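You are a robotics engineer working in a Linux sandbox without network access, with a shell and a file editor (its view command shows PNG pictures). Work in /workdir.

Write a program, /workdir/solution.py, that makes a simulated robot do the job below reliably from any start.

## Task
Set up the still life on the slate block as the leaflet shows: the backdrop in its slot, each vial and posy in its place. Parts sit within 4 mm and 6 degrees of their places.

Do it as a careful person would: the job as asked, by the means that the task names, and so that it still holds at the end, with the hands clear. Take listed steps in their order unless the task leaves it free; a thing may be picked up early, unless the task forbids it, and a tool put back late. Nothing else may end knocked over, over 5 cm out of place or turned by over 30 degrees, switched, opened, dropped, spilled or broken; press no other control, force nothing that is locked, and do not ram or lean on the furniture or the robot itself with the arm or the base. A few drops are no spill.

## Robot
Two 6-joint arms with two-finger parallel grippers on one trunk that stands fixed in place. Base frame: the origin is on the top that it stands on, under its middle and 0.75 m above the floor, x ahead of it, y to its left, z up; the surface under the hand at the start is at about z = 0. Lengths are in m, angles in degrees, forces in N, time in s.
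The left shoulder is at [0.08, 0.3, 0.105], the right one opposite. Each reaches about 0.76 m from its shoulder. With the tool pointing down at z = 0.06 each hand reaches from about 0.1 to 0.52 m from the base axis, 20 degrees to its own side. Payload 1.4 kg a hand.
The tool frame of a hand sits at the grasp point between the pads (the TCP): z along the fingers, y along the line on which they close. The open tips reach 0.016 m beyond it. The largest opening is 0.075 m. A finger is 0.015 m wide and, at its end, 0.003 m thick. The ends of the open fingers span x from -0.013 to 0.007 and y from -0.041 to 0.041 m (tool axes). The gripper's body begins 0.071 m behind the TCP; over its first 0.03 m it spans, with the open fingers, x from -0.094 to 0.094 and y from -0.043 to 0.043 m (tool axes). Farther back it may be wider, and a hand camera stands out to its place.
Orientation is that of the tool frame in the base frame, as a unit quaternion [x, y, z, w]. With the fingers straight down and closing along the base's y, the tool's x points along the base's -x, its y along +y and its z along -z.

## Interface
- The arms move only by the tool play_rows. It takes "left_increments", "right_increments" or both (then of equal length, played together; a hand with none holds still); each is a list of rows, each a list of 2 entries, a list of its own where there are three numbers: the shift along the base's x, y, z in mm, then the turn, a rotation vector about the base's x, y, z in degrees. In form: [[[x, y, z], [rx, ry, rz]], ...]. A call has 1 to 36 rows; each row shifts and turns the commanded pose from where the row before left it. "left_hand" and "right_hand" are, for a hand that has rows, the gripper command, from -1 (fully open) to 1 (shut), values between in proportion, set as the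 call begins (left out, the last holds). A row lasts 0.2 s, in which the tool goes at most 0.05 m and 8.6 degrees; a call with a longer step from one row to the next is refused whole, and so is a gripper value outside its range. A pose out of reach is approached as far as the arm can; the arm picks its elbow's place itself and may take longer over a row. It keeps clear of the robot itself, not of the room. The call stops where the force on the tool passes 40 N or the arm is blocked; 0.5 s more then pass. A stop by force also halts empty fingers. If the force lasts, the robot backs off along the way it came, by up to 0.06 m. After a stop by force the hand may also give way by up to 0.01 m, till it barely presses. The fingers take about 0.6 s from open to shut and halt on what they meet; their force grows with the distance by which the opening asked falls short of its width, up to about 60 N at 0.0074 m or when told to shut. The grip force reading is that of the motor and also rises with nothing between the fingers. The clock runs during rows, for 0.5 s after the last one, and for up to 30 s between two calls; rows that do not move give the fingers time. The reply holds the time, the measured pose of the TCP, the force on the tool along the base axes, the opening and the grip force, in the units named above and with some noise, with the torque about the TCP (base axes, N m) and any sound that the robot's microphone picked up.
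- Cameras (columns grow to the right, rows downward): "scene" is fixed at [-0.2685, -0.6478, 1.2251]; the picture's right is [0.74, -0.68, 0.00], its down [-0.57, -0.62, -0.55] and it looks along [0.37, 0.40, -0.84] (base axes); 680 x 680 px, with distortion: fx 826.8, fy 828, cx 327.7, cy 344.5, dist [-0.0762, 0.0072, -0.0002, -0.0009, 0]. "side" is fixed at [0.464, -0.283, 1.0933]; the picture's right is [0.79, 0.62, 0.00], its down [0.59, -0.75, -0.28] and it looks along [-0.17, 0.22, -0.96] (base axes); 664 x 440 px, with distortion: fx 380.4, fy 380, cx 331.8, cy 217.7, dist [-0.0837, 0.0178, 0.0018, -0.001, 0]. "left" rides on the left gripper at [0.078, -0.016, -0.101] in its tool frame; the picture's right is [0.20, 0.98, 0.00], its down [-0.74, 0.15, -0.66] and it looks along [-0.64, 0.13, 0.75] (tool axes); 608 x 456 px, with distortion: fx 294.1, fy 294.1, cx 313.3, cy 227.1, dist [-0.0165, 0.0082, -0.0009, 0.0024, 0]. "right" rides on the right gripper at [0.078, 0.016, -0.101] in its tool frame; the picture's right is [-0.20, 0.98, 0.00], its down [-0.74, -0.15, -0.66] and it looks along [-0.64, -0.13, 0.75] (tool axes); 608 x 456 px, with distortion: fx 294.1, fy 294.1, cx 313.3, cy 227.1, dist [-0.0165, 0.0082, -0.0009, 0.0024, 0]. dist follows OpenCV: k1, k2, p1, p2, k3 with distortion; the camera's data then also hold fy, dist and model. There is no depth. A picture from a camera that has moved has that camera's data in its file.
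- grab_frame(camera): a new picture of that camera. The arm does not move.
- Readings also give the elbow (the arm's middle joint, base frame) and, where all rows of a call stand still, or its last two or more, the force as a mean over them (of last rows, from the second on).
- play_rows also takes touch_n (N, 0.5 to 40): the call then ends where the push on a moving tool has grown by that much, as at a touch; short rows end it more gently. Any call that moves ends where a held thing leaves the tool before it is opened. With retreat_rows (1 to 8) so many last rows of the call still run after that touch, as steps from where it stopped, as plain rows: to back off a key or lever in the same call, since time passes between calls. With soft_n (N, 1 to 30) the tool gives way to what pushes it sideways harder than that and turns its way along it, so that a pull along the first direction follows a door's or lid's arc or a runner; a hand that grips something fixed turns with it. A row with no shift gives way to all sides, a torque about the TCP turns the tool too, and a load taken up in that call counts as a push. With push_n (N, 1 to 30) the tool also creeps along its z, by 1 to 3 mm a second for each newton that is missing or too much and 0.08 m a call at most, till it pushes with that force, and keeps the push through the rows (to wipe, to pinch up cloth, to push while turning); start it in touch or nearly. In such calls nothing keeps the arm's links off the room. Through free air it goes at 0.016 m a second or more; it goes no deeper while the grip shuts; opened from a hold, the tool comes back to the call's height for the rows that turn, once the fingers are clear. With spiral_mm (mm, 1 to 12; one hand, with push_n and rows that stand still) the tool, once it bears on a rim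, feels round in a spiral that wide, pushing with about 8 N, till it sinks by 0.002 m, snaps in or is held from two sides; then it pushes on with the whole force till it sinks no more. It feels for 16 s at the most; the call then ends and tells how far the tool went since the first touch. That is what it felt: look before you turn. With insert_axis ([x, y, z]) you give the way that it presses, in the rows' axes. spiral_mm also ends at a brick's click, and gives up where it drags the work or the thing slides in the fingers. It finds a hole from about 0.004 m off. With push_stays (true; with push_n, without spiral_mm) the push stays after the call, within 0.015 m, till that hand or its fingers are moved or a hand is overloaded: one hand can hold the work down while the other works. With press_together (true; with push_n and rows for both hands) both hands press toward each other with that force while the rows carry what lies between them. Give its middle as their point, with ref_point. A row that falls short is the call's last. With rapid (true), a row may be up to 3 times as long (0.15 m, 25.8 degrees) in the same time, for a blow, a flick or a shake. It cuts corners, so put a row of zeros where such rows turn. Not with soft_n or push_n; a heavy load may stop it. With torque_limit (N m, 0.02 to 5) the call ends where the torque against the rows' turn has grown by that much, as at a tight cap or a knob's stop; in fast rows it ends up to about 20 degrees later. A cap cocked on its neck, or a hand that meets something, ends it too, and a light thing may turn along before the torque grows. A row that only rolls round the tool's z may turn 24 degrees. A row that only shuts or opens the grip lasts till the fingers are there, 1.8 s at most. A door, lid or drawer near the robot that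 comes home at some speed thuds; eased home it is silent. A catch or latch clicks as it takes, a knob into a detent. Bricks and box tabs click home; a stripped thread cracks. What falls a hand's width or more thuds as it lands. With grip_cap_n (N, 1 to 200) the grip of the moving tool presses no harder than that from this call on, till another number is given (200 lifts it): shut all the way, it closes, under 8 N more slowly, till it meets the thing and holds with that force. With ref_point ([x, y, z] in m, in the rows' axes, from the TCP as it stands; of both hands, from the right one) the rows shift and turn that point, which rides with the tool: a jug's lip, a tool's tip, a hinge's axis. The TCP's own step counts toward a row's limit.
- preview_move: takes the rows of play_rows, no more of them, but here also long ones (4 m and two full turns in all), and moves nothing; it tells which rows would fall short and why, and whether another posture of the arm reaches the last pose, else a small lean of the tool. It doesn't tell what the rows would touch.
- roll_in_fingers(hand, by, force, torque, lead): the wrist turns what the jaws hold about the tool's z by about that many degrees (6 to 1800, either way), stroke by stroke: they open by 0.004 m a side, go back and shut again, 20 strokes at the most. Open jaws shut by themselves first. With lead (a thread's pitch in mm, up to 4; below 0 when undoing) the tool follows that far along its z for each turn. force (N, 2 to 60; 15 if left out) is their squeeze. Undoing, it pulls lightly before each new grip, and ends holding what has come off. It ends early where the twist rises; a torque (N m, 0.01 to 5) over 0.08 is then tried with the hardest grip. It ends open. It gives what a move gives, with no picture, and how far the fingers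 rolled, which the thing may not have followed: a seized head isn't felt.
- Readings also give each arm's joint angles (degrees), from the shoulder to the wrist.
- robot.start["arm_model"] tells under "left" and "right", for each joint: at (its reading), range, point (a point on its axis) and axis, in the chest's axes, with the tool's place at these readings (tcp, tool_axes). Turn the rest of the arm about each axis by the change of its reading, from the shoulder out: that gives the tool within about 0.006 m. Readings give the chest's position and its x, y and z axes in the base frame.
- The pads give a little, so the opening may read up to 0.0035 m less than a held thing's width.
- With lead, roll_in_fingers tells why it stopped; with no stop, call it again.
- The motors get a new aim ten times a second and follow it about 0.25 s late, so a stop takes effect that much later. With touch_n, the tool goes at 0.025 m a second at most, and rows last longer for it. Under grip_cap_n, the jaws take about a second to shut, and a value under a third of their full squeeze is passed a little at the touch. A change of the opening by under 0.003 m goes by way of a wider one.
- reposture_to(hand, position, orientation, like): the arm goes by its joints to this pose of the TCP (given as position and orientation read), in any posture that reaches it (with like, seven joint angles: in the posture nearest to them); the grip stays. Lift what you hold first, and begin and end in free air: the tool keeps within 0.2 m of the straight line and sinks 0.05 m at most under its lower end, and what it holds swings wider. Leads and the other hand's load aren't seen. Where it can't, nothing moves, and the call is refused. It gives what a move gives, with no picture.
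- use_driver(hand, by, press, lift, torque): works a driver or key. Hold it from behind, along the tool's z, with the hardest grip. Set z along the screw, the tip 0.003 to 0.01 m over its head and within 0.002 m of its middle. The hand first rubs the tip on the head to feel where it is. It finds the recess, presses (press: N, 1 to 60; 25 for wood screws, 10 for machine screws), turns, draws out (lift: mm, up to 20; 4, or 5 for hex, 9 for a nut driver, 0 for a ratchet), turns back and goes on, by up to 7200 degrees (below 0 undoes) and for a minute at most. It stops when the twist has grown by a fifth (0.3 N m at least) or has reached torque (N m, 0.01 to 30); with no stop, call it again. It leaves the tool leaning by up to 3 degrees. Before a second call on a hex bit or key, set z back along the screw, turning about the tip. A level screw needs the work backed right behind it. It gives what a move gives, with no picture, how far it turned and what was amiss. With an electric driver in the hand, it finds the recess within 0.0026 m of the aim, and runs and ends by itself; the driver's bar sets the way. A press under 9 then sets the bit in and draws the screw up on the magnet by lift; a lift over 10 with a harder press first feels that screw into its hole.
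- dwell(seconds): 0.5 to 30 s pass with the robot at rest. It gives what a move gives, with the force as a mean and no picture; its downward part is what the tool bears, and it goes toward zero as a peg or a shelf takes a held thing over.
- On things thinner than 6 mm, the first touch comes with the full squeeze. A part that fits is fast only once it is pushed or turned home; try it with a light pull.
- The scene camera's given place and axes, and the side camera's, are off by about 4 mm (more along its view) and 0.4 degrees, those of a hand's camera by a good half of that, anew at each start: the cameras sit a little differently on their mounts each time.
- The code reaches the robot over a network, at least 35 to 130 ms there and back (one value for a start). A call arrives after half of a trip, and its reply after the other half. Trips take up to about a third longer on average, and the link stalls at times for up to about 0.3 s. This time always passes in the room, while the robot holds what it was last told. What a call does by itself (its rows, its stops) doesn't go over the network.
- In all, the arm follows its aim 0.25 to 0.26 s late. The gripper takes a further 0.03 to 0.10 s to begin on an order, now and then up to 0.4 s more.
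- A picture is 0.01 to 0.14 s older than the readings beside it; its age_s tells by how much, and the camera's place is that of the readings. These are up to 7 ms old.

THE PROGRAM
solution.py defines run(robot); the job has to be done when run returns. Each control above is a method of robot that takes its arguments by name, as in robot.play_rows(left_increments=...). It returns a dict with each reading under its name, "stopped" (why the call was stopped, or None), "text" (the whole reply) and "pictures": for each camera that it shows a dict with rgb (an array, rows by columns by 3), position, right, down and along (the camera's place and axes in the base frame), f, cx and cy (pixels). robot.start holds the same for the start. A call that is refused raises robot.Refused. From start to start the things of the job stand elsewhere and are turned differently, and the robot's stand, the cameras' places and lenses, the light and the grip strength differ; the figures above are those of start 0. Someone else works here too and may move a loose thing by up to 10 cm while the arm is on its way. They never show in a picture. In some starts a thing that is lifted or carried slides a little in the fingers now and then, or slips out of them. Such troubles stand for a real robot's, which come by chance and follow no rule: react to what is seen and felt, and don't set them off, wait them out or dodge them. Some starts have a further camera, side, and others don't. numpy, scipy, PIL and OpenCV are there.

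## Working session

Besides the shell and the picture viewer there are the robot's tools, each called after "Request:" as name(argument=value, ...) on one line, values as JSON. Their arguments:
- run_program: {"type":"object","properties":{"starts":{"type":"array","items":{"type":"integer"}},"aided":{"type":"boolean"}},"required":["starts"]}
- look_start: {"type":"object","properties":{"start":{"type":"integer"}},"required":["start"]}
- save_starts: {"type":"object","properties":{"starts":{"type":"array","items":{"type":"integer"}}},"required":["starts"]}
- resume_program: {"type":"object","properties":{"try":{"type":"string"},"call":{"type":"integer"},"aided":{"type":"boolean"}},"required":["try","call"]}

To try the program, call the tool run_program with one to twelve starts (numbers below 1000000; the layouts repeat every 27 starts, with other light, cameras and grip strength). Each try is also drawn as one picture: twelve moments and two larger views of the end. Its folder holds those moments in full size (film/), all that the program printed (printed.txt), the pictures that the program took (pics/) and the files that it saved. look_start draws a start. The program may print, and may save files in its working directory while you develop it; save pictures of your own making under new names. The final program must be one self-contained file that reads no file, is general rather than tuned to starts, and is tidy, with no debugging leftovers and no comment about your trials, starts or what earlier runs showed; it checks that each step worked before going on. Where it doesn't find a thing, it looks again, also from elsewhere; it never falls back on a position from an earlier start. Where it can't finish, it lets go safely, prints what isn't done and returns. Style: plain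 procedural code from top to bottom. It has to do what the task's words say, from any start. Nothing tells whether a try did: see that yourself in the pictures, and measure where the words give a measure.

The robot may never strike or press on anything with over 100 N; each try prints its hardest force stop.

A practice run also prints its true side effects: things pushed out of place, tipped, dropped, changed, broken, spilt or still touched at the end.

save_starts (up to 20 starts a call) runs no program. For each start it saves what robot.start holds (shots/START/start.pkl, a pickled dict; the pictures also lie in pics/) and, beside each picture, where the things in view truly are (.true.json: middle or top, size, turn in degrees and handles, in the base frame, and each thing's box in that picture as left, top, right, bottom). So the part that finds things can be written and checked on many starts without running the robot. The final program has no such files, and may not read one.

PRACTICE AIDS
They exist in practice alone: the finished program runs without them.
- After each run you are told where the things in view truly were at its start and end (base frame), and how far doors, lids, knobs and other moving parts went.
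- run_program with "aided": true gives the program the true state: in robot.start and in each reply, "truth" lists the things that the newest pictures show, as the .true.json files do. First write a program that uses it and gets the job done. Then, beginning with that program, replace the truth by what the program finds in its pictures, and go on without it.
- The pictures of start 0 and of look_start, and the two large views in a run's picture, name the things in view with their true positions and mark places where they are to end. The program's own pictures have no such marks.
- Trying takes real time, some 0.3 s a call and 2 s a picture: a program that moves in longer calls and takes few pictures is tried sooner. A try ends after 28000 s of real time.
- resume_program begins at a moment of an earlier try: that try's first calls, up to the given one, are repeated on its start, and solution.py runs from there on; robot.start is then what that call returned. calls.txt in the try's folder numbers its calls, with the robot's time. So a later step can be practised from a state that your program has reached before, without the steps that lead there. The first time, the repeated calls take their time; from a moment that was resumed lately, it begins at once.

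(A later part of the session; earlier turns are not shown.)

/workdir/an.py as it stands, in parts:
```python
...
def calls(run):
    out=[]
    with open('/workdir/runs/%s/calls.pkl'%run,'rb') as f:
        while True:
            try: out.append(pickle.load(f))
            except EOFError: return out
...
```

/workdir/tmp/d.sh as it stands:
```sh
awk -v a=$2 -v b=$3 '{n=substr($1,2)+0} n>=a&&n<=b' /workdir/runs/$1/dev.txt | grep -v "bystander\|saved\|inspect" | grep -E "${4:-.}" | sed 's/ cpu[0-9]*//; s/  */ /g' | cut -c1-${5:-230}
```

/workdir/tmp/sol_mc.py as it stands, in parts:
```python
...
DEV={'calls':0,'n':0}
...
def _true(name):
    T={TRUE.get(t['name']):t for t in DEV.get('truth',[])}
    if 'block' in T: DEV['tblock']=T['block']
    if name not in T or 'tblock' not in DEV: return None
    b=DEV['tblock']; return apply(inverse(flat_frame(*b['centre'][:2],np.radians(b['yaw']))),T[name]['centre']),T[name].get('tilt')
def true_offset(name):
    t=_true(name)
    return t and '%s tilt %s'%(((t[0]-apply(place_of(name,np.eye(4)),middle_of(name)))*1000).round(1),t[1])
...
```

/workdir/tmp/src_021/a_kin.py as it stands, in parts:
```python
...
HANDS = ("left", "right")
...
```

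Request:
run_program(starts=[70,83,109,113,120,123,126,133,114], aided=true)

```text
start 70: the program ran to its end; ended at 1168 s after 590 calls; force stops 0; side effects: none; picture: runs/023_start70/film.png
truly, at the start (base frame, m): slate block middle [0.198, -0.12, 0.015], turned 127.0 degrees; backdrop board middle [0.365, 0.209, 0.116], turned -83.0 degrees; short glass vial middle [0.302, 0.337, 0.028], turned 17.0 degrees; pink dried posy middle [0.275, -0.407, 0.02], turned -72.0 degrees; medium glass vial middle [0.116, 0.044, 0.036], turned -123.0 degrees; yellow dried posy middle [0.209, -0.428, 0.02], turned -72.0 degrees; tall glass vial middle [0.181, 0.127, 0.044], turned -90.0 degrees; teal dried posy middle [0.342, -0.386, 0.02], turned -72.0 degrees; slotted block middle [0.368, 0.209, 0.013], turned -83.0 degrees; stem rest middle [0.253, -0.335, 0.007], turned -72.0 degrees; still life leaflet middle [0.517, -0.118, 0.133], turned -87.0 degrees
truly, at the end (base frame, m): slate block middle [0.198, -0.12, 0.015], turned 127.0 degrees; backdrop board middle [0.173, -0.138, 0.118], turned -53.0 degrees; short glass vial middle [0.174, -0.057, 0.036], turned -53.0 degrees; pink dried posy middle [0.174, -0.057, 0.118], turned -71.0 degrees; medium glass vial middle [0.252, -0.161, 0.044], turned -174.0 degrees; yellow dried posy middle [0.253, -0.162, 0.118], turned -111.0 degrees; tall glass vial middle [0.213, -0.109, 0.052], turned -107.0 degrees; teal dried posy middle [0.214, -0.111, 0.118], turned -139.0 degrees; stem rest middle [0.253, -0.335, 0.007], turned -72.0 degrees; slotted block middle [0.367, 0.209, 0.013], turned -83.0 degrees; still life leaflet middle [0.517, -0.118, 0.133], turned -87.0 degrees
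The still life is set up.

start 83: the program ran to its end; ended at 1192 s after 603 calls; force stops 0; side effects: none; picture: runs/023_start83/film.png
truly, at the start (base frame, m): slate block middle [0.196, -0.172, 0.015], turned 116.0 degrees; backdrop board middle [0.286, 0.146, 0.116], turned -12.0 degrees; short glass vial middle [0.419, -0.075, 0.028], turned -178.0 degrees; pink dried posy middle [0.489, -0.436, 0.02], turned -14.0 degrees; medium glass vial middle [0.36, -0.073, 0.036], turned -41.0 degrees; yellow dried posy middle [0.472, -0.504, 0.02], turned -14.0 degrees; tall glass vial middle [0.099, 0.067, 0.044], turned -41.0 degrees; teal dried posy middle [0.506, -0.368, 0.02], turned -14.0 degrees; slotted block middle [0.286, 0.148, 0.013], turned -12.0 degrees; stem rest middle [0.416, -0.418, 0.007], turned -14.0 degrees; still life leaflet middle [0.56, -0.025, 0.133], turned -44.0 degrees
truly, at the end (base frame, m): slate block middle [0.196, -0.172, 0.015], turned 116.0 degrees; backdrop board middle [0.167, -0.184, 0.118], turned -64.0 degrees; short glass vial middle [0.184, -0.105, 0.036], turned 13.0 degrees; pink dried posy middle [0.184, -0.105, 0.118], turned -129.0 degrees; medium glass vial middle [0.24, -0.222, 0.044], turned -114.0 degrees; yellow dried posy middle [0.239, -0.222, 0.118], turned -136.0 degrees; tall glass vial middle [0.212, -0.163, 0.052], turned -29.0 degrees; teal dried posy middle [0.212, -0.162, 0.118], turned -135.0 degrees; slotted block middle [0.287, 0.148, 0.013], turned -15.0 degrees; stem rest middle [0.416, -0.418, 0.007], turned -14.0 degrees; still life leaflet middle [0.56, -0.025, 0.133], turned -44.0 degrees
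The still life is set up.

start 109: the program ran to its end; ended at 666 s after 265 calls; force stops 0; side effects: none; picture: runs/023_start109/film.png
truly, at the start (base frame, m): slate block middle [0.304, -0.091, 0.015], turned 145.0 degrees; backdrop board middle [0.245, 0.095, 0.116], turned -44.0 degrees; short glass vial middle [0.139, 0.039, 0.028], turned -156.0 degrees; pink dried posy middle [0.475, -0.343, 0.02], turned -36.0 degrees; medium glass vial middle [0.138, -0.102, 0.036], turned 17.0 degrees; yellow dried posy middle [0.434, -0.399, 0.02], turned -36.0 degrees; tall glass vial middle [0.178, 0.076, 0.044], turned -46.0 degrees; teal dried posy middle [0.517, -0.287, 0.02], turned -36.0 degrees; stem rest middle [0.415, -0.299, 0.007], turned -36.0 degrees; slotted block middle [0.247, 0.096, 0.013], turned -44.0 degrees; still life leaflet middle [0.502, 0.066, 0.133], turned -46.0 degrees
truly, at the end (base frame, m): slate block middle [0.304, -0.091, 0.015], turned 145.0 degrees; backdrop board middle [0.286, -0.116, 0.118], turned -35.0 degrees; short glass vial middle [0.262, -0.039, 0.036], turned -5.0 degrees; pink dried posy middle [0.475, -0.343, 0.02], turned -36.0 degrees; medium glass vial middle [0.368, -0.113, 0.044], turned -72.0 degrees; yellow dried posy middle [0.434, -0.399, 0.02], turned -36.0 degrees; tall glass vial middle [0.381, 0.038, 0.01], turned 44.0 degrees; teal dried posy middle [0.517, -0.287, 0.02], turned -36.0 degrees; stem rest middle [0.415, -0.299, 0.007], turned -36.0 degrees; slotted block middle [0.249, 0.096, 0.013], turned -43.0 degrees; still life leaflet middle [0.502, 0.066, 0.133], turned -46.0 degrees
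the left hand has no hold of the orange vial
no grip brings the orange vial to its place
no grip brings the orange vial to its place
no grip brings the orange vial to its place
no grip brings the orange vial to its place
no grip brings the orange vial to its place
no grip brings the orange vial to its place
no grip brings the orange vial to its place
no grip brings the orange vial to its place
no grip brings the orange vial to its place
no grip brings the orange vial to its place
Not in its place: orange vial, yellow posy, teal posy, pink posy

start 113: the program ran to its end; ended at 1104 s after 598 calls; force stops 0; side effects: none; picture: runs/023_start113/film.png
truly, at the start (base frame, m): slate block middle [0.306, -0.131, 0.015], turned -18.0 degrees; backdrop board middle [0.186, 0.076, 0.116], turned -37.0 degrees; short glass vial middle [0.332, 0.146, 0.028], turned -71.0 degrees; pink dried posy middle [0.411, -0.429, 0.02], turned -44.0 degrees; medium glass vial middle [0.479, -0.195, 0.036], turned -5.0 degrees; yellow dried posy middle [0.362, -0.479, 0.02], turned -44.0 degrees; tall glass vial middle [0.132, -0.011, 0.044], turned -33.0 degrees; teal dried posy middle [0.46, -0.379, 0.02], turned -44.0 degrees; stem rest middle [0.357, -0.377, 0.007], turned -44.0 degrees; slotted block middle [0.187, 0.078, 0.013], turned -37.0 degrees; still life leaflet middle [0.541, 0.001, 0.133], turned -45.0 degrees
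truly, at the end (base frame, m): slate block middle [0.306, -0.131, 0.015], turned -18.0 degrees; backdrop board middle [0.315, -0.102, 0.118], turned -18.0 degrees; short glass vial middle [0.362, -0.169, 0.036], turned 13.0 degrees; pink dried posy middle [0.362, -0.17, 0.118], turned 66.0 degrees; medium glass vial middle [0.238, -0.128, 0.044], turned 49.0 degrees; yellow dried posy middle [0.238, -0.129, 0.118], turned 161.0 degrees; tall glass vial middle [0.3, -0.148, 0.052], turned -39.0 degrees; teal dried posy middle [0.301, -0.148, 0.118], turned 78.0 degrees; stem rest middle [0.357, -0.377, 0.007], turned -44.0 degrees; slotted block middle [0.187, 0.078, 0.013], turned -37.0 degrees; still life leaflet middle [0.541, 0.001, 0.133], turned -45.0 degrees
the right hand has no hold of the blue vial
the right hand has no hold of the yellow posy
The still life is set up.

start 120: the program ran to its end; ended at 644 s after 277 calls; force stops 0; side effects: none; picture: runs/023_start120/film.png
truly, at the start (base frame, m): slate block middle [0.406, -0.242, 0.015], turned -137.0 degrees; backdrop board middle [0.242, 0.098, 0.116], turned -35.0 degrees; short glass vial middle [0.323, -0.063, 0.028], turned -57.0 degrees; pink dried posy middle [0.602, -0.38, 0.02], turned -37.0 degrees; medium glass vial middle [0.193, -0.151, 0.036], turned -54.0 degrees; yellow dried posy middle [0.561, -0.436, 0.02], turned -37.0 degrees; tall glass vial middle [0.138, 0.0, 0.044], turned -65.0 degrees; teal dried posy middle [0.644, -0.324, 0.02], turned -37.0 degrees; stem rest middle [0.542, -0.336, 0.007], turned -37.0 degrees; slotted block middle [0.243, 0.1, 0.013], turned -35.0 degrees; still life leaflet middle [0.562, 0.016, 0.133], turned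 -49.0 degrees
truly, at the end (base frame, m): slate block middle [0.406, -0.242, 0.015], turned -137.0 degrees; backdrop board middle [0.426, -0.266, 0.118], turned 42.0 degrees; short glass vial middle [0.346, -0.273, 0.036], turned -100.0 degrees; pink dried posy middle [0.602, -0.38, 0.02], turned -37.0 degrees; medium glass vial middle [0.167, -0.195, 0.01], turned 100.0 degrees; yellow dried posy middle [0.561, -0.436, 0.02], turned -37.0 degrees; tall glass vial middle [0.394, -0.229, 0.052], turned -69.0 degrees; teal dried posy middle [0.644, -0.324, 0.02], turned -37.0 degrees; slotted block middle [0.243, 0.1, 0.013], turned -35.0 degrees; stem rest middle [0.542, -0.336, 0.007], turned -37.0 degrees
the right hand has no hold of the blue vial
no grip brings the blue vial to its place
no grip brings the blue vial to its place
no grip brings the blue vial to its place
no grip brings the blue vial to its place
no grip brings the blue vial to its place
no grip brings the blue vial to its place
no grip brings the blue vial to its place
no grip brings the blue vial to its place
no grip brings the blue vial to its place
no grip brings the blue vial to its place
no grip brings the blue vial to its place
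Not in its place: blue vial, yellow posy, teal posy, pink posy

start 123: the program ran to its end; ended at 1332 s after 675 calls; force stops 0; side effects: sl posy yellow is still touched; picture: runs/023_start123/film.png
truly, at the start (base frame, m): slate block middle [0.256, 0.213, 0.015], turned -154.0 degrees; backdrop board middle [0.437, 0.369, 0.117], turned -105.0 degrees; short glass vial middle [0.262, 0.464, 0.028], turned -102.0 degrees; pink dried posy middle [0.333, -0.284, 0.02], turned -93.0 degrees; medium glass vial middle [0.278, -0.017, 0.036], turned -22.0 degrees; yellow dried posy middle [0.263, -0.28, 0.02], turned -93.0 degrees; tall glass vial middle [0.257, 0.328, 0.044], turned -67.0 degrees; teal dried posy middle [0.403, -0.288, 0.02], turned -93.0 degrees; stem rest middle [0.337, -0.21, 0.007], turned -93.0 degrees; slotted block middle [0.444, 0.369, 0.014], turned -105.0 degrees; still life leaflet middle [0.628, 0.044, 0.133], turned -89.0 degrees
truly, at the end (base frame, m): slate block middle [0.256, 0.213, 0.015], turned -154.0 degrees; backdrop board middle [0.266, 0.179, 0.123], turned -155.0 degrees; short glass vial middle [0.19, 0.201, 0.036], turned 53.0 degrees; pink dried posy middle [0.189, 0.202, 0.118], turned -155.0 degrees; medium glass vial middle [0.307, 0.257, 0.044], turned -34.0 degrees; yellow dried posy middle [0.347, 0.232, 0.23], turned 123.0 degrees; tall glass vial middle [0.248, 0.229, 0.052], turned -68.0 degrees; teal dried posy middle [0.248, 0.228, 0.118], turned -58.0 degrees; slotted block middle [0.449, 0.362, 0.013], turned -119.0 degrees; stem rest middle [0.337, -0.21, 0.007], turned -93.0 degrees; still life leaflet middle [0.628, 0.044, 0.133], turned -89.0 degrees
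the left hand has no hold of the blue vial
the right hand has no hold of the pink posy
no grip brings the yellow posy to its place
the yellow posy doesn't come free
the yellow posy doesn't come free
the yellow posy doesn't come free
the yellow posy doesn't come free
the yellow posy doesn't come free
the yellow posy doesn't come free
the yellow posy doesn't come free
the yellow posy doesn't come free
the yellow posy doesn't come free
the yellow posy doesn't come free
the yellow posy doesn't come free
the yellow posy can't be put down there
the yellow posy can't be put down there
Not in its place: yellow posy

start 126: the program ran to its end; ended at 946 s after 485 calls; force stops 0; side effects: none; picture: runs/023_start126/film.png
truly, at the start (base frame, m): slate block middle [0.426, -0.118, 0.015], turned -81.0 degrees; backdrop board middle [0.552, 0.207, 0.116], turned -126.0 degrees; short glass vial middle [0.489, 0.095, 0.028], turned -78.0 degrees; pink dried posy middle [0.366, -0.383, 0.02], turned -104.0 degrees; medium glass vial middle [0.327, -0.11, 0.036], turned 161.0 degrees; yellow dried posy middle [0.298, -0.367, 0.02], turned -104.0 degrees; tall glass vial middle [0.45, 0.16, 0.044], turned -83.0 degrees; teal dried posy middle [0.434, -0.4, 0.02], turned -104.0 degrees; stem rest middle [0.384, -0.31, 0.007], turned -104.0 degrees; slotted block middle [0.554, 0.206, 0.013], turned -126.0 degrees; still life leaflet middle [0.626, -0.099, 0.133], turned -90.0 degrees
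truly, at the end (base frame, m): slate block middle [0.426, -0.118, 0.015], turned -81.0 degrees; backdrop board middle [0.457, -0.113, 0.118], turned 99.0 degrees; short glass vial middle [0.418, -0.185, 0.036], turned -7.0 degrees; pink dried posy middle [0.417, -0.185, 0.118], turned 82.0 degrees; medium glass vial middle [0.398, -0.057, 0.044], turned 171.0 degrees; yellow dried posy middle [0.398, -0.056, 0.118], turned 93.0 degrees; tall glass vial middle [0.408, -0.121, 0.052], turned -113.0 degrees; teal dried posy middle [0.407, -0.12, 0.118], turned 81.0 degrees; stem rest middle [0.384, -0.31, 0.007], turned -104.0 degrees; slotted block middle [0.554, 0.205, 0.013], turned -126.0 degrees
the left hand has no hold of the blue vial
no longer seen where it was: yellow posy
the right hand has no hold of the yellow posy
The still life is set up.

start 133: the program ran to its end; ended at 658 s after 275 calls; force stops 0; side effects: none; picture: runs/023_start133/film.png
truly, at the start (base frame, m): slate block middle [0.381, -0.235, 0.015], turned 34.0 degrees; backdrop board middle [0.286, 0.019, 0.116], turned -35.0 degrees; short glass vial middle [0.263, -0.062, 0.028], turned 130.0 degrees; pink dried posy middle [0.552, -0.371, 0.02], turned -65.0 degrees; medium glass vial middle [0.407, -0.072, 0.036], turned -138.0 degrees; yellow dried posy middle [0.488, -0.401, 0.02], turned -65.0 degrees; tall glass vial middle [0.256, 0.161, 0.044], turned -69.0 degrees; teal dried posy middle [0.615, -0.341, 0.02], turned -65.0 degrees; slotted block middle [0.287, 0.021, 0.013], turned -35.0 degrees; still life leaflet middle [0.527, 0.076, 0.133], turned -47.0 degrees; stem rest middle [0.519, -0.303, 0.007], turned -65.0 degrees
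truly, at the end (base frame, m): slate block middle [0.381, -0.235, 0.015], turned 34.0 degrees; backdrop board middle [0.364, -0.21, 0.118], turned -146.0 degrees; short glass vial middle [0.446, -0.214, 0.036], turned -136.0 degrees; pink dried posy middle [0.552, -0.371, 0.02], turned -65.0 degrees; medium glass vial middle [0.337, -0.287, 0.044], turned -15.0 degrees; yellow dried posy middle [0.488, -0.401, 0.02], turned -65.0 degrees; tall glass vial middle [0.506, -0.147, 0.01], turned -154.0 degrees; teal dried posy middle [0.615, -0.341, 0.02], turned -65.0 degrees; stem rest middle [0.519, -0.303, 0.007], turned -65.0 degrees; slotted block middle [0.287, 0.021, 0.013], turned -35.0 degrees; still life leaflet middle [0.527, 0.076, 0.133], turned -47.0 degrees
the right hand has no hold of the orange vial
no grip brings the orange vial to its place
no grip brings the orange vial to its place
no grip brings the orange vial to its place
no grip brings the orange vial to its place
no grip brings the orange vial to its place
no grip brings the orange vial to its place
no grip brings the orange vial to its place
no grip brings the orange vial to its place
no grip brings the orange vial to its place
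no grip brings the orange vial to its place
Not in its place: orange vial, yellow posy, teal posy, pink posy

start 114: the program ran to its end; ended at 3053 s after 1281 calls; force stops 0; side effects: none; picture: runs/023_start114/film.png
truly, at the start (base frame, m): slate block middle [0.335, -0.269, 0.015], turned 39.0 degrees; backdrop board middle [0.294, 0.091, 0.116], turned -48.0 degrees; short glass vial middle [0.303, -0.097, 0.028], turned -143.0 degrees; pink dried posy middle [0.62, -0.359, 0.02], turned -28.0 degrees; medium glass vial middle [0.19, -0.048, 0.036], turned -70.0 degrees; yellow dried posy middle [0.587, -0.42, 0.02], turned -28.0 degrees; tall glass vial middle [0.238, 0.05, 0.044], turned -34.0 degrees; teal dried posy middle [0.654, -0.297, 0.02], turned -28.0 degrees; stem rest middle [0.555, -0.323, 0.007], turned -28.0 degrees; slotted block middle [0.296, 0.092, 0.013], turned -48.0 degrees; still life leaflet middle [0.512, 0.082, 0.133], turned -45.0 degrees
truly, at the end (base frame, m): slate block middle [0.336, -0.269, 0.015], turned 39.0 degrees; backdrop board middle [0.316, -0.245, 0.118], turned -141.0 degrees; short glass vial middle [0.398, -0.242, 0.036], turned -39.0 degrees; pink dried posy middle [0.398, -0.243, 0.118], turned 171.0 degrees; medium glass vial middle [0.296, -0.324, 0.044], turned -121.0 degrees; yellow dried posy middle [0.332, -0.487, 0.015], turned 149.0 degrees; tall glass vial middle [0.347, -0.283, 0.052], turned 47.0 degrees; teal dried posy middle [0.347, -0.284, 0.118], turned 63.0 degrees; stem rest middle [0.554, -0.323, 0.007], turned -28.0 degrees; still life leaflet middle [0.512, 0.082, 0.133], turned -45.0 degrees; slotted block middle [0.296, 0.092, 0.013], turned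 -48.0 degrees
the right hand has no hold of the blue vial
the right hand has no hold of the pink posy
the yellow posy doesn't go into its place
the yellow posy doesn't go into its place
the yellow posy doesn't go into its place
the yellow posy doesn't go into its place
the yellow posy doesn't go into its place
the yellow posy doesn't go into its place
the yellow posy doesn't go into its place
the yellow posy doesn't go into its place
the yellow posy doesn't go into its place
the yellow posy doesn't go into its place
the yellow posy doesn't come to rest on its seat
Not in its place: yellow posy
```

```bash
cd /workdir; cat tmp/d.sh; grep -E "PLAN|OFFER|deep|REVIEW|STRAIGHT|TROUBLE|DROP|FOUND|BALANCE|doubtful|STOPPED" runs/023_start123/dev.txt | sed 's/ cpu[0-9]*//; s/  */ /g' | cut -c1-190 | head -90
```

```text
awk -v a=$2 -v b=$3 '{n=substr($1,2)+0} n>=a&&n<=b' /workdir/runs/$1/dev.txt | grep -v "bystander\|saved\|inspect" | grep -E "${4:-.}" | sed 's/ cpu[0-9]*//; s/  */ /g' | cut -c1-${5:-230}
[68 181s] PLAN board 0.019 right (-30,170,100) None
[102 257s] OFFER board 1 (4, 9) 1.0 [-5.3 -2.6 4.4] [-5.7 -1.8 -1. ] [-6.3 -1.1 -1.4] [-5.8 0.8 -1. ] [-5.3 0. -7.6] [ -2.7 -2.2 -17.6] [ -0.1 -0.9 -16.1] true off [ 2.4 -1. 7. ] tilt 1
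[104 264s] deep [-0.9 -0.8 0.1 -0.6 -0.1 0.3]
[111 271s] BALANCE [1, 1, 1] [ 0.5 -5. -0.1] true [ 0.6 -4.6 0. ] tilt 3
[121 286s] BALANCE [1, 1, 1] [ 0.6 -2.5 0.2] true [ 0.6 -2.4 0. ] tilt 1
[131 302s] BALANCE [1, 1, 1] [0.3 4.4 0.1] true [0.5 4.3 0. ] tilt 2
[141 318s] BALANCE [1, 1, 1] [-0.5 4.8 0.1] true [-0.4 4.8 0. ] tilt 2
[151 333s] BALANCE [1, 1, 1] [-0.3 -3.6 -0. ] true [-0.3 -4.2 0. ] tilt 2
[161 349s] BALANCE [1, 1, 1] [-0.3 0.5 0.3] true [0.1 1.2 0. ] tilt 0
[164 353s] REVIEW board 2 [-0.2 0.3 0.4] true [0.1 1.2 0. ] tilt 0
[164 353s] PLAN blue 0.017 left (-2,57,45) None
[180 385s] DROP blue 023_start123 [280. -21. 88.]
[183 396s] TROUBLE the left hand has no hold of the blue vial ['work_on', 'bring', 'set_in', 'approach', 'travel', 'carry_along'] 
[205 425s] FOUND blue [273.38 -29.78 0.01] [-0. 0. 1.] true err [-1.2 0.7 0. ] tilt 0.0/0
[209 425s] PLAN blue 0.017 left (-2,57,45) None
[239 489s] OFFER blue 1 (8, 0) 1.0 [-1.4 0.5 6.4] [ 0.3 -0.5 -3.8] [ 1.5 -1. -6.6] [ -0. -1.6 -12.6] true off [0.8 0.4 9. ] tilt 0
[240 492s] deep [-1.2 -0.1 0.8 -0.1 0.5 -0.1]
[248 500s] REVIEW blue 3 [ 0. -0.3 0.3] true [-0.1 0.8 0. ] tilt 0
[248 500s] PLAN green 0.01 left (-2,46,-45) None
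[279 564s] OFFER green 1 (8, 0) 1.0 [-1. 0.3 4.8] [-4.1 1.2 -2.1] [ 0.7 0.8 -5.5] [ 0.9 0.3 -10.7] true off [-0.4 -0.1 11. ] tilt 0
[280 566s] deep [ 1. -1. 0.2 0. -0.2 0.1]
[288 576s] REVIEW green 2 [ 0.1 -0.3 -0.1] true [-0.4 -0.1 -0. ] tilt 0
[288 576s] PLAN orange 0.019 left (-2,78,-45) None
[318 632s] OFFER orange 1 (8, 0) 1.0 [-1.3 -0.5 4.5] [-0. -0.1 -2.2] [ 0.9 -0.5 -5.4] [ 0.5 0. -11.8] true off [ 0.2 0.1 10. ] tilt 1
[319 634s] deep [ 0.9 -0.4 0.3 0.1 -0.2 -0.1]
[327 643s] doubtful orange [-0.4 -0.1 2.8]
[329 652s] REVIEW orange 3 [-0.3 0.1 0.4] true [-0.7 0.6 0. ] tilt 0
[333 652s] REVIEW board 2 [-0.2 0.7 0.5] true [-0.3 0.3 0. ] tilt 0
[333 652s] PLAN pink 0.01 right (-6,82,72) None
[349 687s] DROP pink 023_start123 [ 363. -183. 133.]
[352 699s] TROUBLE the right hand has no hold of the pink posy ['work_on', 'bring', 'set_in', 'approach', 'travel', 'carry_along'] 
[374 729s] FOUND pink [ 355.34 -103.86 24.25] [-0.09 -1. -0.02] true err [-0.6 2.7 0.1] tilt 91.2/91
[382 742s] PLAN pink 0.01 right (-6,62,72) None
[411 803s] OFFER pink 1 (4, 0) -1.0 [ 0.9 -1. 8.2] [-0.4 -2.7 -2.5] [-0.9 -5.5 -9.1] [ -2.1 4. -10.5] true off [-2.2 -3.7 40. ] tilt 1
[415 809s] deep [-0.9 2.5 4.3 0.5 0. 0.3]
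[422 820s] REVIEW pink 3 [-0.3 -1.1 -0. ] true [-0.9 -1. 0. ] tilt 0
[422 820s] PLAN teal 0.011 right (5,108,-50) [0.38 0.12 0.01]
[462 903s] PLAN teal 0.011 left (6,106,-68) None
[500 982s] PLAN teal 0.011 left held None
[515 1025s] OFFER teal 1 (4, 0) 1.0 [-0.3 -0.9 5.9] [ 0.6 -0.3 -3.5] [ 2.2 0.5 -5.5] [ 0.2 1.5 -10.3] true off [ 0.2 0.1 74. ] tilt 1
[519 1034s] deep [-1.3 1.6 0.8 0.4 0.3 0.1]
[530 1056s] REVIEW teal 2 [ 0.1 0.1 -0. ] true [-0.3 1.4 0. ] tilt 0
[530 1056s] PLAN yellow 0.013 right (-6,102,100) [ 0.23 -0.13 0.01]
[570 1129s] PLAN yellow 0.013 left (4,109,-42) None
[632 1250s] PLAN yellow 0.014 left held None
[652 1287s] TROUBLE no grip brings the yellow posy to its place ['work_on', 'bring'] 
[656 1304s] TROUBLE the yellow posy doesn't come free ['recover', 'back_off', 'rise'] 
[658 1307s] TROUBLE the yellow posy doesn't come free ['recover', 'back_off', 'rise'] 
[660 1310s] TROUBLE the yellow posy doesn't come free ['recover', 'back_off', 'rise'] 
[662 1313s] TROUBLE the yellow posy doesn't come free ['recover', 'back_off', 'rise'] 
[664 1316s] TROUBLE the yellow posy doesn't come free ['recover', 'back_off', 'rise'] 
[666 1319s] TROUBLE the yellow posy doesn't come free ['recover', 'back_off', 'rise'] 
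[668 1322s] TROUBLE the yellow posy doesn't come free ['recover', 'back_off', 'rise'] 
[670 1325s] TROUBLE the yellow posy doesn't come free ['recover', 'back_off', 'rise'] 
[672 1328s] TROUBLE the yellow posy doesn't come free ['recover', 'back_off', 'rise'] 
[674 1331s] TROUBLE the yellow posy doesn't come free ['recover', 'back_off', 'rise'] 
[675 1332s] TROUBLE the yellow posy doesn't come free ['put_away', 'back_off', 'rise'] 
[675 1332s] TROUBLE the yellow posy can't be put down there ['put_away', 'put_down'] 
[675 1332s] TROUBLE the yellow posy can't be put down there ['put_away', 'put_down'] 
```

View /workdir/runs/023_start123/film.png

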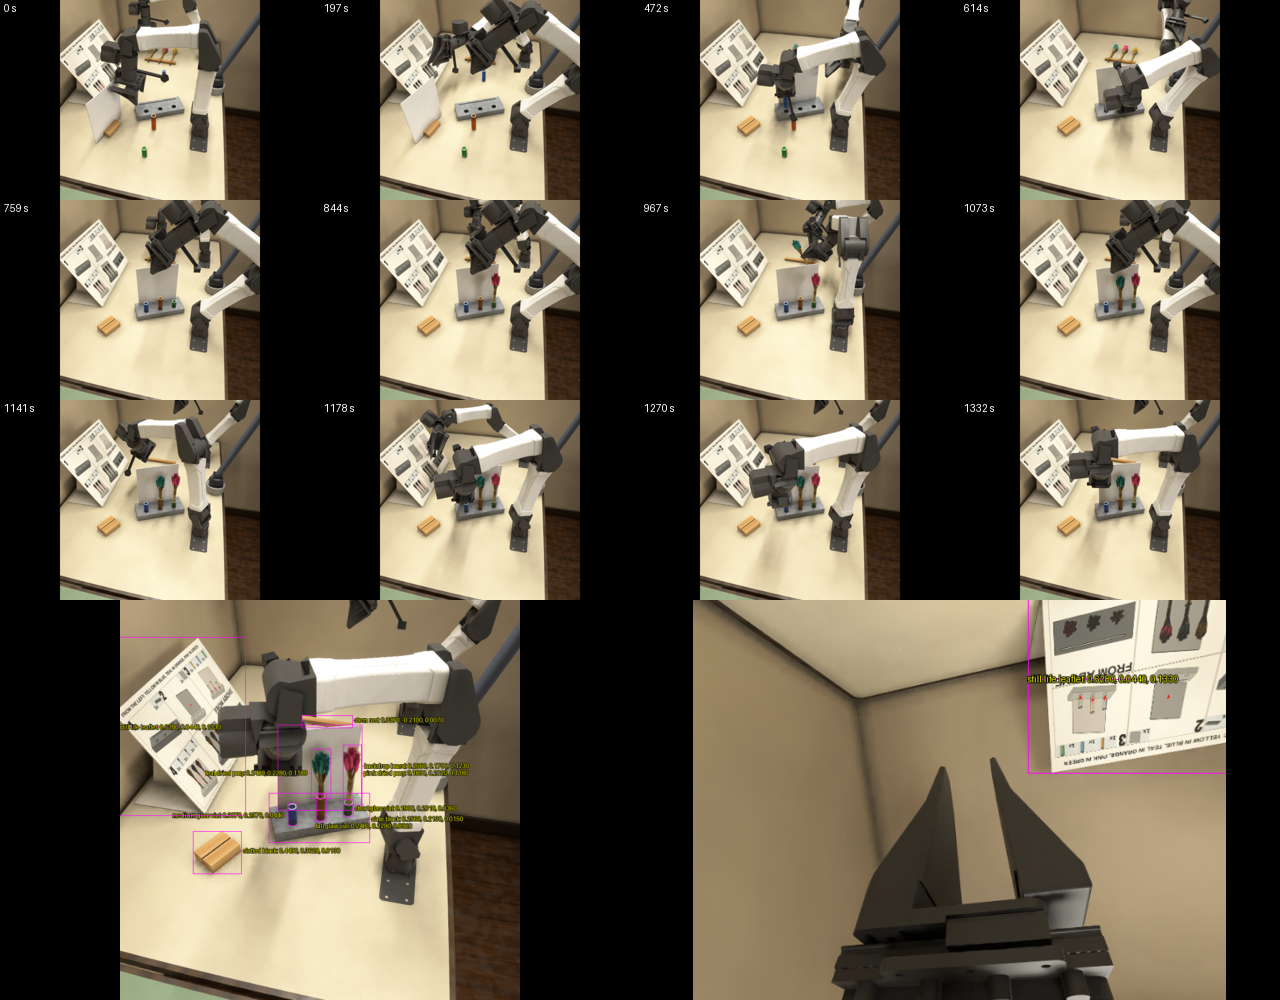

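```bash
cd /workdir && sh tmp/d.sh 023_start123 570 660 . 200; cat > tmp/t53.py <<'E'
exec(open('/workdir/an.py').read())
run,a,b=sys.argv[1],int(sys.argv[2]),int(sys.argv[3]); names=sys.argv[4].split(',')
for n,k,kw,out in calls(run):
    if out.get('truth'): DEV['truth']=out['truth']; _true('block')
    h=[h for h in HANDS if h+'_increments' in kw]
    if a<=n<=b and h:
        h=h[0]; print(n,h[0],len(kw[h+'_increments']),'w',out[h+'_width'],(np.array(out[h+'_position'])*1e3).round(),np.round(out[h+'_joint angles']),'F',np.round(out[h+'_contact_force']),*[true_offset(x) for x in names],'OOR' if 'out of reach' in out['text'] else '')
E
python tmp/t53.py 023_start123 578 660 yellow,board | sed 's/  */ /g; s/\. / /g' | cut -c1-190
```

```text
[570 1129s] confirmed yellow true err [-0.9 1.2 -0.6] tilt 85.1/85
[570 1129s] PLAN yellow 0.013 left (4,109,-42) None
[584 1155s] gripped yellow change [ 0.3 0.6 -0. 0. -0. 0. ] width 0.0061 miss [-0.3 -0.9 1.4 -0.4 0. -0.1]
[600 1186s] measured yellow -1 in tool [-19.33 -0.95 -18.21 -0.93 38.71 -0.93] sd [6.32 0.97 6.53 0.67 2.18 0.68] SLID true err [ 3. -39.7 40.1] tilt 40.8/112
[604 1186s] measured yellow -1 in tool [-26.01 -0.26 -5.1 -0.28 42.38 -0.26] sd [13.14 1.48 9.06 0.85 2.99 0.86] SLID true err [ 3.5 -35.9 26.5] tilt 44.5/112
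[620 1231s] measured yellow -4 in tool [0. 0. 0. 0. 0. 0.] sd [8. 1. 8. 0.69 5.73 0.69] firm true err [12.7 -4.6 34.3] tilt 3.6/111
[632 1250s] measured yellow -1 in tool [-29.51 -1.23 -0.38 0.12 51.68 0.05] sd [8.17 0.9 8.32 0.7 1.33 0.75] SLID true err [ 29.9 -17. 20.1] tilt 55.3/111
[632 1250s] PLAN yellow 0.014 left held None
[648 1287s] measured yellow -1 in tool [-17.16 -0.95 -15.68 -0.64 24.09 -0.66] sd [6.36 0.96 4.76 0.67 2.24 0.67] SLID true err [ 7.5 -34. 41.5] tilt 23.6/115
[652 1287s] measured yellow 1 in tool [-35.03 -2.99 -19.14 -0.1 62.34 -0.34] sd [10.1 1.02 11. 0.71 4.95 0.74] SLID true err [ 4. -49.5 37.6] tilt 61.8/115
[652 1287s] TROUBLE no grip brings the yellow posy to its place ['work_on', 'bring'] 
[656 1304s] TROUBLE the yellow posy doesn't come free ['recover', 'back_off', 'rise'] 
[658 1307s] TROUBLE the yellow posy doesn't come free ['recover', 'back_off', 'rise'] 
[660 1310s] TROUBLE the yellow posy doesn't come free ['recover', 'back_off', 'rise'] 
581 l 12 w 0.0323 [278 -22 18.] [ 45 21 0 108 36 50 -63.] F [ 2 -1 0.] [ 155.8 245.2 -103 ] tilt 85 [-0.3 0.3 0 ] tilt 0 
582 l 13 w 0.0323 [278 -24 18.] [ 45 21 0 108 36 51 -63.] F [ 0 -0 -0.] [ 155.8 245.2 -103 ] tilt 85 [-0.3 0.3 0 ] tilt 0 
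583 l 1 w 0.0156 [277 -24 18.] [ 45 21 0 108 36 51 -63.] F [0 0 0.] [ 155.8 245.2 -103 ] tilt 85 [-0.3 0.3 0 ] tilt 0 
584 l 4 w 0.0061 [278 -23 18.] [ 45 21 0 108 36 51 -63.] F [-0 0 -0.] [ 155.8 245.2 -103 ] tilt 85 [-0.3 0.3 0 ] tilt 0 
585 l 9 w 0.0061 [279 -23 48.] [ 45 19 0 104 42 51 -63.] F [-0 -0 -0.] [154.9 245.6 -73 ] tilt 85 [-0.3 0.3 0 ] tilt 0 
586 l 21 w 0.0061 [418 50 267.] [ 22 -4 0 103 18 64 36.] F [-1 0 -1.] [ 0.7 237.4 152 ] tilt 99 [-0.3 0.3 0 ] tilt 0 
587 l 21 w 0.0027 [356 256 264.] [-22 -8 0 101 68 38 57.] F [-0 0 0.] [-57.4 45.4 125 ] tilt 111 [-0.3 0.3 0 ] tilt 0 
591 l 15 w 0.0027 [324 264 207.] [-25 -8 0 110 81 48 86.] F [3 1 1.] [-24.4 17.1 57 ] tilt 113 [ 4.2 -6.4 3 ] tilt 4 
592 r 23 w 0.0245 [490 103 211.] [ 28 50 0 43 39 13 -68.] F [-0 0 -0.] [-22.2 17.1 58 ] tilt 113 [ 5.6 -5.9 4 ] tilt 5 
597 r 12 w 0.0245 [427 173 267.] [ 38 42 0 49 38 18 -114.] F [-2 -1 -0.] [-21.3 16.7 58 ] tilt 112 [ 6.5 -6.3 5 ] tilt 5 
599 r 8 w 0.0245 [417 164 292.] [ 43 34 0 49 45 40 -102.] F [1 0 0.] [-20 17.2 58 ] tilt 112 [ 7.8 -5.9 6 ] tilt 5 
605 r 26 w 0.0245 [ 268 -291 296.] [ -0 -36 0 98 69 86 -1.] F [ 0 -1 -1.] [-17.7 17.2 58 ] tilt 112 [ 8.7 -6.3 7 ] tilt 6 
606 l 34 w 0.0027 [329 181 273.] [ 35 -2 0 75 81 107 -8.] F [ 2 -1 3.] [ 0.6 105 126 ] tilt 163 [-0.7 -5.1 0 ] tilt 3 
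607 l 34 w 0.0027 [238 78 279.] [ 83 -13 0 100 83 136 -104.] F [ 1 -0 -1.] [136.2 141.2 118 ] tilt 111 [-0.7 -5.1 0 ] tilt 3 
608 r 14 w 0.0245 [ 192 -146 220.] [ 4 -34 0 125 65 30 1.] F [1 0 0.] [136.2 141.2 118 ] tilt 111 [-0.7 -5.1 0 ] tilt 3 
613 r 22 w 0.0245 [320 -22 354.] [ 29 4 0 65 76 33 -95.] F [-0 -0 0.] [136.7 142.1 118 ] tilt 111 [-0.7 -5.1 0 ] tilt 3 
615 r 7 w 0.0245 [349 -46 302.] [ 20 -1 0 88 59 22 -98.] F [ 0 -0 1.] [136.7 142.1 118 ] tilt 111 [-0.7 -5.1 0 ] tilt 3 
617 r 7 w 0.0245 [318 -29 386.] [ 28 2 0 61 78 31 -107.] F [-3 0 -4.] [136.7 142.1 118 ] tilt 111 [-0.7 -5.1 0 ] tilt 3 
619 r 22 w 0.0245 [ 118 -110 216.] [128 -38 0 137 59 160 -28.] F [1 1 0.] [136.7 142.1 119 ] tilt 111 [-0.7 -5.1 0 ] tilt 3 
625 r 12 w 0.0245 [ 158 -114 238.] [113 -71 0 157 20 147 -93.] F [-2 0 0.] [136.7 142.1 119 ] tilt 111 [-0.7 -5.1 0 ] tilt 3 
627 r 8 w 0.0245 [ 148 -120 231.] [118 -58 0 142 44 149 -57.] F [ 2 1 -1.] [136.7 142.1 119 ] tilt 111 [-0.7 -5.1 0 ] tilt 3 
629 r 22 w 0.0245 [ 258 -104 292.] [ 10 -14 0 104 62 10 -34.] F [ 1 -1 2.] [137.1 143 119 ] tilt 111 [-0.7 -5.1 0 ] tilt 3 
631 r 13 w 0.0245 [ 259 -119 216.] [ 5 3 0 113 76 10 -12.] F [ 0 1 -1.] [137.1 143 119 ] tilt 111 [-0.7 -5.1 0 ] tilt 3 
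633 r 18 w 0.0245 [ 267 -292 296.] [ -1 -35 0 98 69 86 -1.] F [ 0 -1 -1.] [136.7 142.1 119 ] tilt 111 [-0.7 -5.1 0 ] tilt 3 
634 l 32 w 0.0024 [342 217 296.] [ 25 0 0 66 86 106 1.] F [-2 1 -4.] [-33.1 74.7 151 ] tilt 166 [-0.7 -5.1 0 ] tilt 3 
635 l 32 w 0.0027 [334 328 224.] [-33 -6 0 99 85 58 88.] F [0 0 1.] [-61.4 -42.7 72 ] tilt 122 [-0.7 -5.1 0 ] tilt 3 
639 l 7 w 0.0027 [323 272 202.] [-26 -8 0 109 81 52 86.] F [2 4 1.] [-29.7 6.3 49 ] tilt 116 [3.2 7.5 2 ] tilt 4 
640 r 30 w 0.0245 [381 150 172.] [ 39 34 0 106 -44 16 -108.] F [-0 0 1.] [-28.8 5.9 49 ] tilt 116 [3.7 6.2 2 ] tilt 4 
645 r 12 w 0.0245 [387 171 280.] [ 43 26 0 71 25 32 -109.] F [ 2 -0 -0.] [-28.4 6.8 50 ] tilt 116 [3.7 6.2 3 ] tilt 4 
647 r 8 w 0.0245 [428 176 219.] [ 38 40 0 70 -0 13 -78.] F [ 0 0 -0.] [-27.9 7.7 50 ] tilt 115 [5 6.6 3 ] tilt 4 
654 r 26 w 0.0245 [ 268 -291 296.] [ -1 -36 0 98 69 86 -1.] F [ 1 -1 -0.] [-25.2 8.6 51 ] tilt 115 [6.8 5.7 5 ] tilt 5 
655 l 8 w 0.0024 [322 270 228.] [-25 -8 0 103 87 51 86.] F [ 0 -1 -1.] [-22.6 9.5 75 ] tilt 116 [8.2 1.7 7 ] tilt 5 
656 l 8 w 0.0024 [324 268 234.] [-25 -8 0 102 87 51 86.] F [-1 -0 -2.] [-24.8 11.7 81 ] tilt 116 [6.4 0.4 5 ] tilt 4 OOR
658 l 8 w 0.0024 [325 266 234.] [-24 -8 0 102 87 51 86.] F [-1 -1 -1.] [-24.4 12.6 82 ] tilt 116 [5.9 1.7 5 ] tilt 3 OOR
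660 l 8 w 0.0024 [326 265 238.] [-24 -8 0 101 87 50 86.] F [-2 -0 -2.] [-25.3 15.3 85 ] tilt 115 [5 2.1 4 ] tilt 3 OOR
```

```bash
cd /workdir && grep -n "PLAN yellow" runs/023_start114/dev.txt | head -3; awk '/PLAN yellow/{f=1} f' runs/023_start114/dev.txt | grep -v "saved\|inspect" | sed 's/ cpu[0-9]*//; s/  */ /g' | cut -c1-200 | head -48; grep -H "FOUND\|DROP" runs/023_start{109,113,120,126,133,114}/dev.txt | sed 's/ cpu[0-9]*//; s/  */ /g; s/runs.023_start//; s/.dev.txt//' | cut -c1-150
```

```text
169:[515 1095s cpu172] PLAN yellow 0.013 right (-5,99,125) [ 0.4  -0.36  0.01]
179:[549 1154s cpu180] PLAN yellow 0.012 right (5,107,-58) None
192:[585 1249s cpu193] PLAN yellow 0.014 right held None
[515 1095s] PLAN yellow 0.013 right (-5,99,125) [ 0.4 -0.36 0.01]
[528 1118s] gripped yellow change [ 0. -0. 0. -0. -0. 0.1] width 0.0054 miss [ 0.1 -0.2 3.3 -0.1 -0.4 -0.1]
[537 1128s] measured yellow 1 in tool [ 0.04 -0.27 0.03 -0.26 -1.32 -0.4 ] sd [6.75 0.92 5.26 0.66 1.87 0.63] firm true err [-0.9 -1.1 -0.5] tilt 83.6/85
[537 1128s] firm [ 0.02 -0.25 0.03 -0.09 -0.3 -0.16] true err [-0.8 -1. -0.6] tilt 84.6/85
[539 1136s] down [ 0.2 -0.5 1.4 -0.2 -0.2 0. ] true err [-0.5 -1.2 -0.3] tilt 85.0/86
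[549 1154s] confirmed yellow true err [ 1. -1. -0.4] tilt 84.7/85
[549 1154s] PLAN yellow 0.012 right (5,107,-58) None
[558 1173s] gripped yellow change [-0.3 -0.4 0. -0. 0. 0. ] width 0.0053 miss [-0.6 -0.7 -1. -0.2 0.1 0.1]
[570 1196s] measured yellow 4 in tool [-1.57 0.24 1.33 -0.02 -0.15 -0.01] sd [7.2 0.77 7.63 0.64 5.65 0.58] firm true err [ 1.1 -0. -2.2] tilt 0.3/0
[570 1196s] firm [-0.07 0.24 0.06 -0.02 -0.01 -0.01] true err [ 0.8 -0.1 -0.2] tilt 0.5/0
[585 1249s] measured yellow 7 in tool [ 0.28 0.3 -1.39 -0.03 -0.44 -0.02] sd [3.01 0.85 1.87 0.67 0.26 0.64] firm true err [-1.2 0.7 1.4] tilt 27.8/28
[585 1249s] firm [-0.4 0.3 -0.93 -0.03 -0.42 -0.02] true err [-1.5 0.9 0.6] tilt 27.8/28
[585 1249s] PLAN yellow 0.014 right held None
[595 1275s] measured yellow 3 in tool [0. 0. 0. 0. 0. 0.] sd [8. 1. 8. 0.69 5.73 0.69] firm true err [-0.4 0.1 0.1] tilt 0.4/0
[595 1275s] firm [0. 0. 0. 0. 0. 0.] true err [-0.4 0.1 0.1] tilt 0.4/0
[600 1294s] OFFER yellow 0 (4, 0) 1.0 [ 0.5 -1.1 4.8] [-0.7 1.3 -0.1] [-2.1 -0.8 -0.1] [-4.9 -5. 0. ] true off [ 2.3 -0.7 67. ] tilt 3
[604 1295s] measured yellow 3 in tool [0. 0. 0. 0. 0. 0.] sd [8. 1. 8. 0.69 5.73 0.69] firm true err [-1.2 -0.3 0. ] tilt 2.9/3
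[604 1295s] firm [0. 0. 0. 0. 0. 0.] true err [-1.2 -0.3 0. ] tilt 2.9/3
[609 1314s] OFFER yellow 0 (4, 0) -1.0 [1.1 0.9 7.8] [ 0.8 -0.4 -0.3] [ 0.1 0.8 -0.4] [1.7 4.4 0.1] true off [ 1.8 -2.9 68. ] tilt 2
[613 1316s] measured yellow 3 in tool [0. 0. 0. 0. 0. 0.] sd [8. 1. 8. 0.69 5.73 0.69] firm true err [0.3 0.3 0.2] tilt 2.0/2
[613 1316s] firm [0. 0. 0. 0. 0. 0.] true err [0.3 0.3 0.2] tilt 2.0/2
[618 1334s] OFFER yellow 0 (4, 0) -1.0 [-0.2 -0. 4.4] [ 1. -0.8 -0.4] [ 0.7 0.3 -0.3] [2. 3.5 0.5] true off [ 1. -2.2 68. ] tilt 1
[619 1336s] TROUBLE the yellow posy doesn't go into its place ['work_on', 'bring', 'set_in'] 
[634 1374s] measured yellow 8 in tool [ 1.63 -0.04 0.25 -0.04 -0.79 -0.07] sd [3.43 0.35 2.12 0.6 0.36 0.42] firm true err [-1.5 2.1 0.5] tilt 10.9/11
[634 1374s] firm [ 0.63 -0.06 0.72 -0.05 -0.69 -0.08] true err [-1.5 1.8 -0.6] tilt 10.8/11
[634 1374s] PLAN yellow 0.014 right held None
[643 1392s] measured yellow 3 in tool [0. 0. 0. 0. 0. 0.] sd [8. 1. 8. 0.69 5.73 0.69] firm true err [-0.2 0.6 -0.4] tilt 0.5/1
[643 1392s] firm [0. 0. 0. 0. 0. 0.] true err [-0.2 0.6 -0.4] tilt 0.5/1
[648 1411s] OFFER yellow 0 (4, 0) -1.0 [-0.2 0.1 6.5] [ 2.1 1.3 -0.8] [ 2.1 1.2 -0.9] [ 3.3 4.6 -0.1] true off [ 1.8 -2.9 68. ] tilt 2
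[652 1412s] measured yellow 3 in tool [0. 0. 0. 0. 0. 0.] sd [8. 1. 8. 0.69 5.73 0.69] firm true err [-0.2 0.8 -0.6] tilt 2.0/2
[652 1412s] firm [0. 0. 0. 0. 0. 0.] true err [-0.2 0.8 -0.6] tilt 2.0/2
[657 1432s] OFFER yellow 0 (4, 0) -1.0 [ 0.1 -1.4 5.9] [-0.3 -0.5 -0.6] [ 0.8 -1.3 -0.5] [ 5.2 -4.9 0.2] true off [ 3. -1.3 68. ] tilt 1
[665 1445s] measured yellow 5 in tool [-0.27 0.08 1.08 -0.05 1.41 -0.05] sd [6.4 0.84 5.91 0.66 4.32 0.62] firm true err [ 0. 0.2 -1. ] tilt 4.0/1
[665 1445s] firm [ 0. 0.24 0.1 -0.12 0.09 -0.15] true err [-0.8 -0. -0.4] tilt 2.7/1
[670 1462s] OFFER yellow 0 (4, 0) 1.0 [0.8 0.5 4.6] [ 0.5 -0.8 -1.1] [-0.9 -2.2 -0.5] [-6.1 -3. -0.8] true off [ 0.1 -0.2 68. ] tilt 1
[671 1464s] TROUBLE the yellow posy doesn't go into its place ['work_on', 'bring', 'set_in'] 
[688 1506s] measured yellow 6 in tool [ 1.49 -0.41 -0.28 0.06 -3.05 0.05] sd [3.56 0.38 2.18 0.61 0.39 0.45] firm true err [-0.2 1.3 -0.4] tilt 20.9/21
[688 1506s] firm [ 0.31 -0.36 0.16 0.14 -2.65 0.19] true err [-0.3 0.7 -1.5] tilt 20.5/21
[688 1506s] PLAN yellow 0.014 right held None
[697 1522s] measured yellow 3 in tool [0. 0. 0. 0. 0. 0.] sd [8. 1. 8. 0.69 5.73 0.69] firm true err [ 0.6 -0.3 -1. ] tilt 0.5/1
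[697 1522s] firm [0. 0. 0. 0. 0. 0.] true err [ 0.6 -0.3 -1. ] tilt 0.5/1
[702 1542s] OFFER yellow 0 (4, 0) -1.0 [ 1. -0.2 5. ] [-2.3 -1.4 -0.7] [-1.2 -0.9 -0.8] [-0.1 -7.1 -0.4] true off [ 0.9 -0.8 68. ] tilt 2
[706 1543s] measured yellow 3 in tool [0. 0. 0. 0. 0. 0.] sd [8. 1. 8. 0.69 5.73 0.69] firm true err [ 0.5 -0.2 -0.8] tilt 2.6/2
[706 1543s] firm [0. 0. 0. 0. 0. 0.] true err [ 0.5 -0.2 -0.8] tilt 2.6/2
[711 1562s] OFFER yellow 0 (4, 0) -1.0 [0.4 0.9 7.1] [ 0.6 -1.6 -1.1] [ 0.7 -1.9 -1.2] [ 6.2 -0.9 -0.4] true off [ 1.6 -1.5 67. ] tilt 1
[715 1563s] measured yellow 3 in tool [0. 0. 0. 0. 0. 0.] sd [8. 1. 8. 0.69 5.73 0.69] firm true err [ 0.6 -1.1 -0.2] tilt 2.0/1
[715 1563s] firm [0. 0. 0. 0. 0. 0.] true err [ 0.6 -1.1 -0.2] tilt 2.0/1
[720 1583s] OFFER yellow 0 (4, 0) -1.0 [-1.5 -0.2 6.4] [-0.1 -1.3 -1. ] [ 0.2 -2. -1. ] [ 2.5 -7.6 -0.4] true off [ 2.4 -2.1 68. ] tilt 1
109:[243 504s] DROP orange 023_start109 [258. 9. 164.]
109:[251 511s] FOUND orange [411.76 9.05 9.37] [-0.7 0.71 0. ] true err [ 2.4 -0.3 -0.5] tilt 89.8/90
113:[217 420s] DROP blue 023_start113 [ 471. -195. 97.]
113:[225 429s] FOUND blue [ 471.35 -196.43 0.02] [0. 0. 1.] true err [1. 0.7 0. ] tilt 0.0/0
113:[365 686s] DROP yellow 023_start113 [ 347. -466. 68.]
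113:[373 698s] FOUND yellow [ 280.68 -418.54 20.32] [ 0.65 -0.76 -0. ] true err [1.3 1.7 0.1] tilt 90.1/90
120:[161 356s] DROP blue 023_start120 [ 202. -152. 93.]
120:[187 404s] FOUND blue [ 207.9 -192.24 9.54] [-0.99 -0.17 0. ] true err [ 0.9 0.8 -0.4] tilt 89.9/90
126:[136 317s] DROP blue 023_start126 [ 328. -107. 94.]
126:[151 338s] FOUND blue [ 326.48 -109.1 -0. ] [-0. -0. 1.] true err [ 1. 0.7 -0. ] tilt 0.0/0
126:[293 596s] FOUND yellow [ 343.77 -213.87 19.73] [-0.12 -0.99 0. ] true err [-1. 1.2 -0.1] tilt 89.9/90
126:[404 801s] DROP yellow 023_start126 [ 342. -290. 61.]
126:[412 815s] FOUND yellow [ 349.72 -229.2 19.18] [-0.29 -0.96 0. ] true err [ 0.5 0.6 -0.6] tilt 89.9/90
133:[252 550s] DROP orange 023_start133 [466. -87. 344.]
133:[260 560s] FOUND orange [ 485.05 -113.08 10.39] [ 0.45 -0.89 -0. ] true err [-2.2 0.1 0.2] tilt 90.2/90
114:[174 390s] DROP blue 023_start114 [283. -14. 168.]
114:[182 403s] FOUND blue [377.38 0.54 9.13] [-1. 0.06 -0. ] true err [-1.9 1.7 -1. ] tilt 90.2/90
114:[335 734s] DROP pink 023_start114 [ 526. -440. 155.]
114:[343 745s] FOUND pink [ 429.44 -413.23 38.54] [ 0.94 0.34 -0.1 ] true err [ 6.2 -3.1 -2.6] tilt 95.5/98
```

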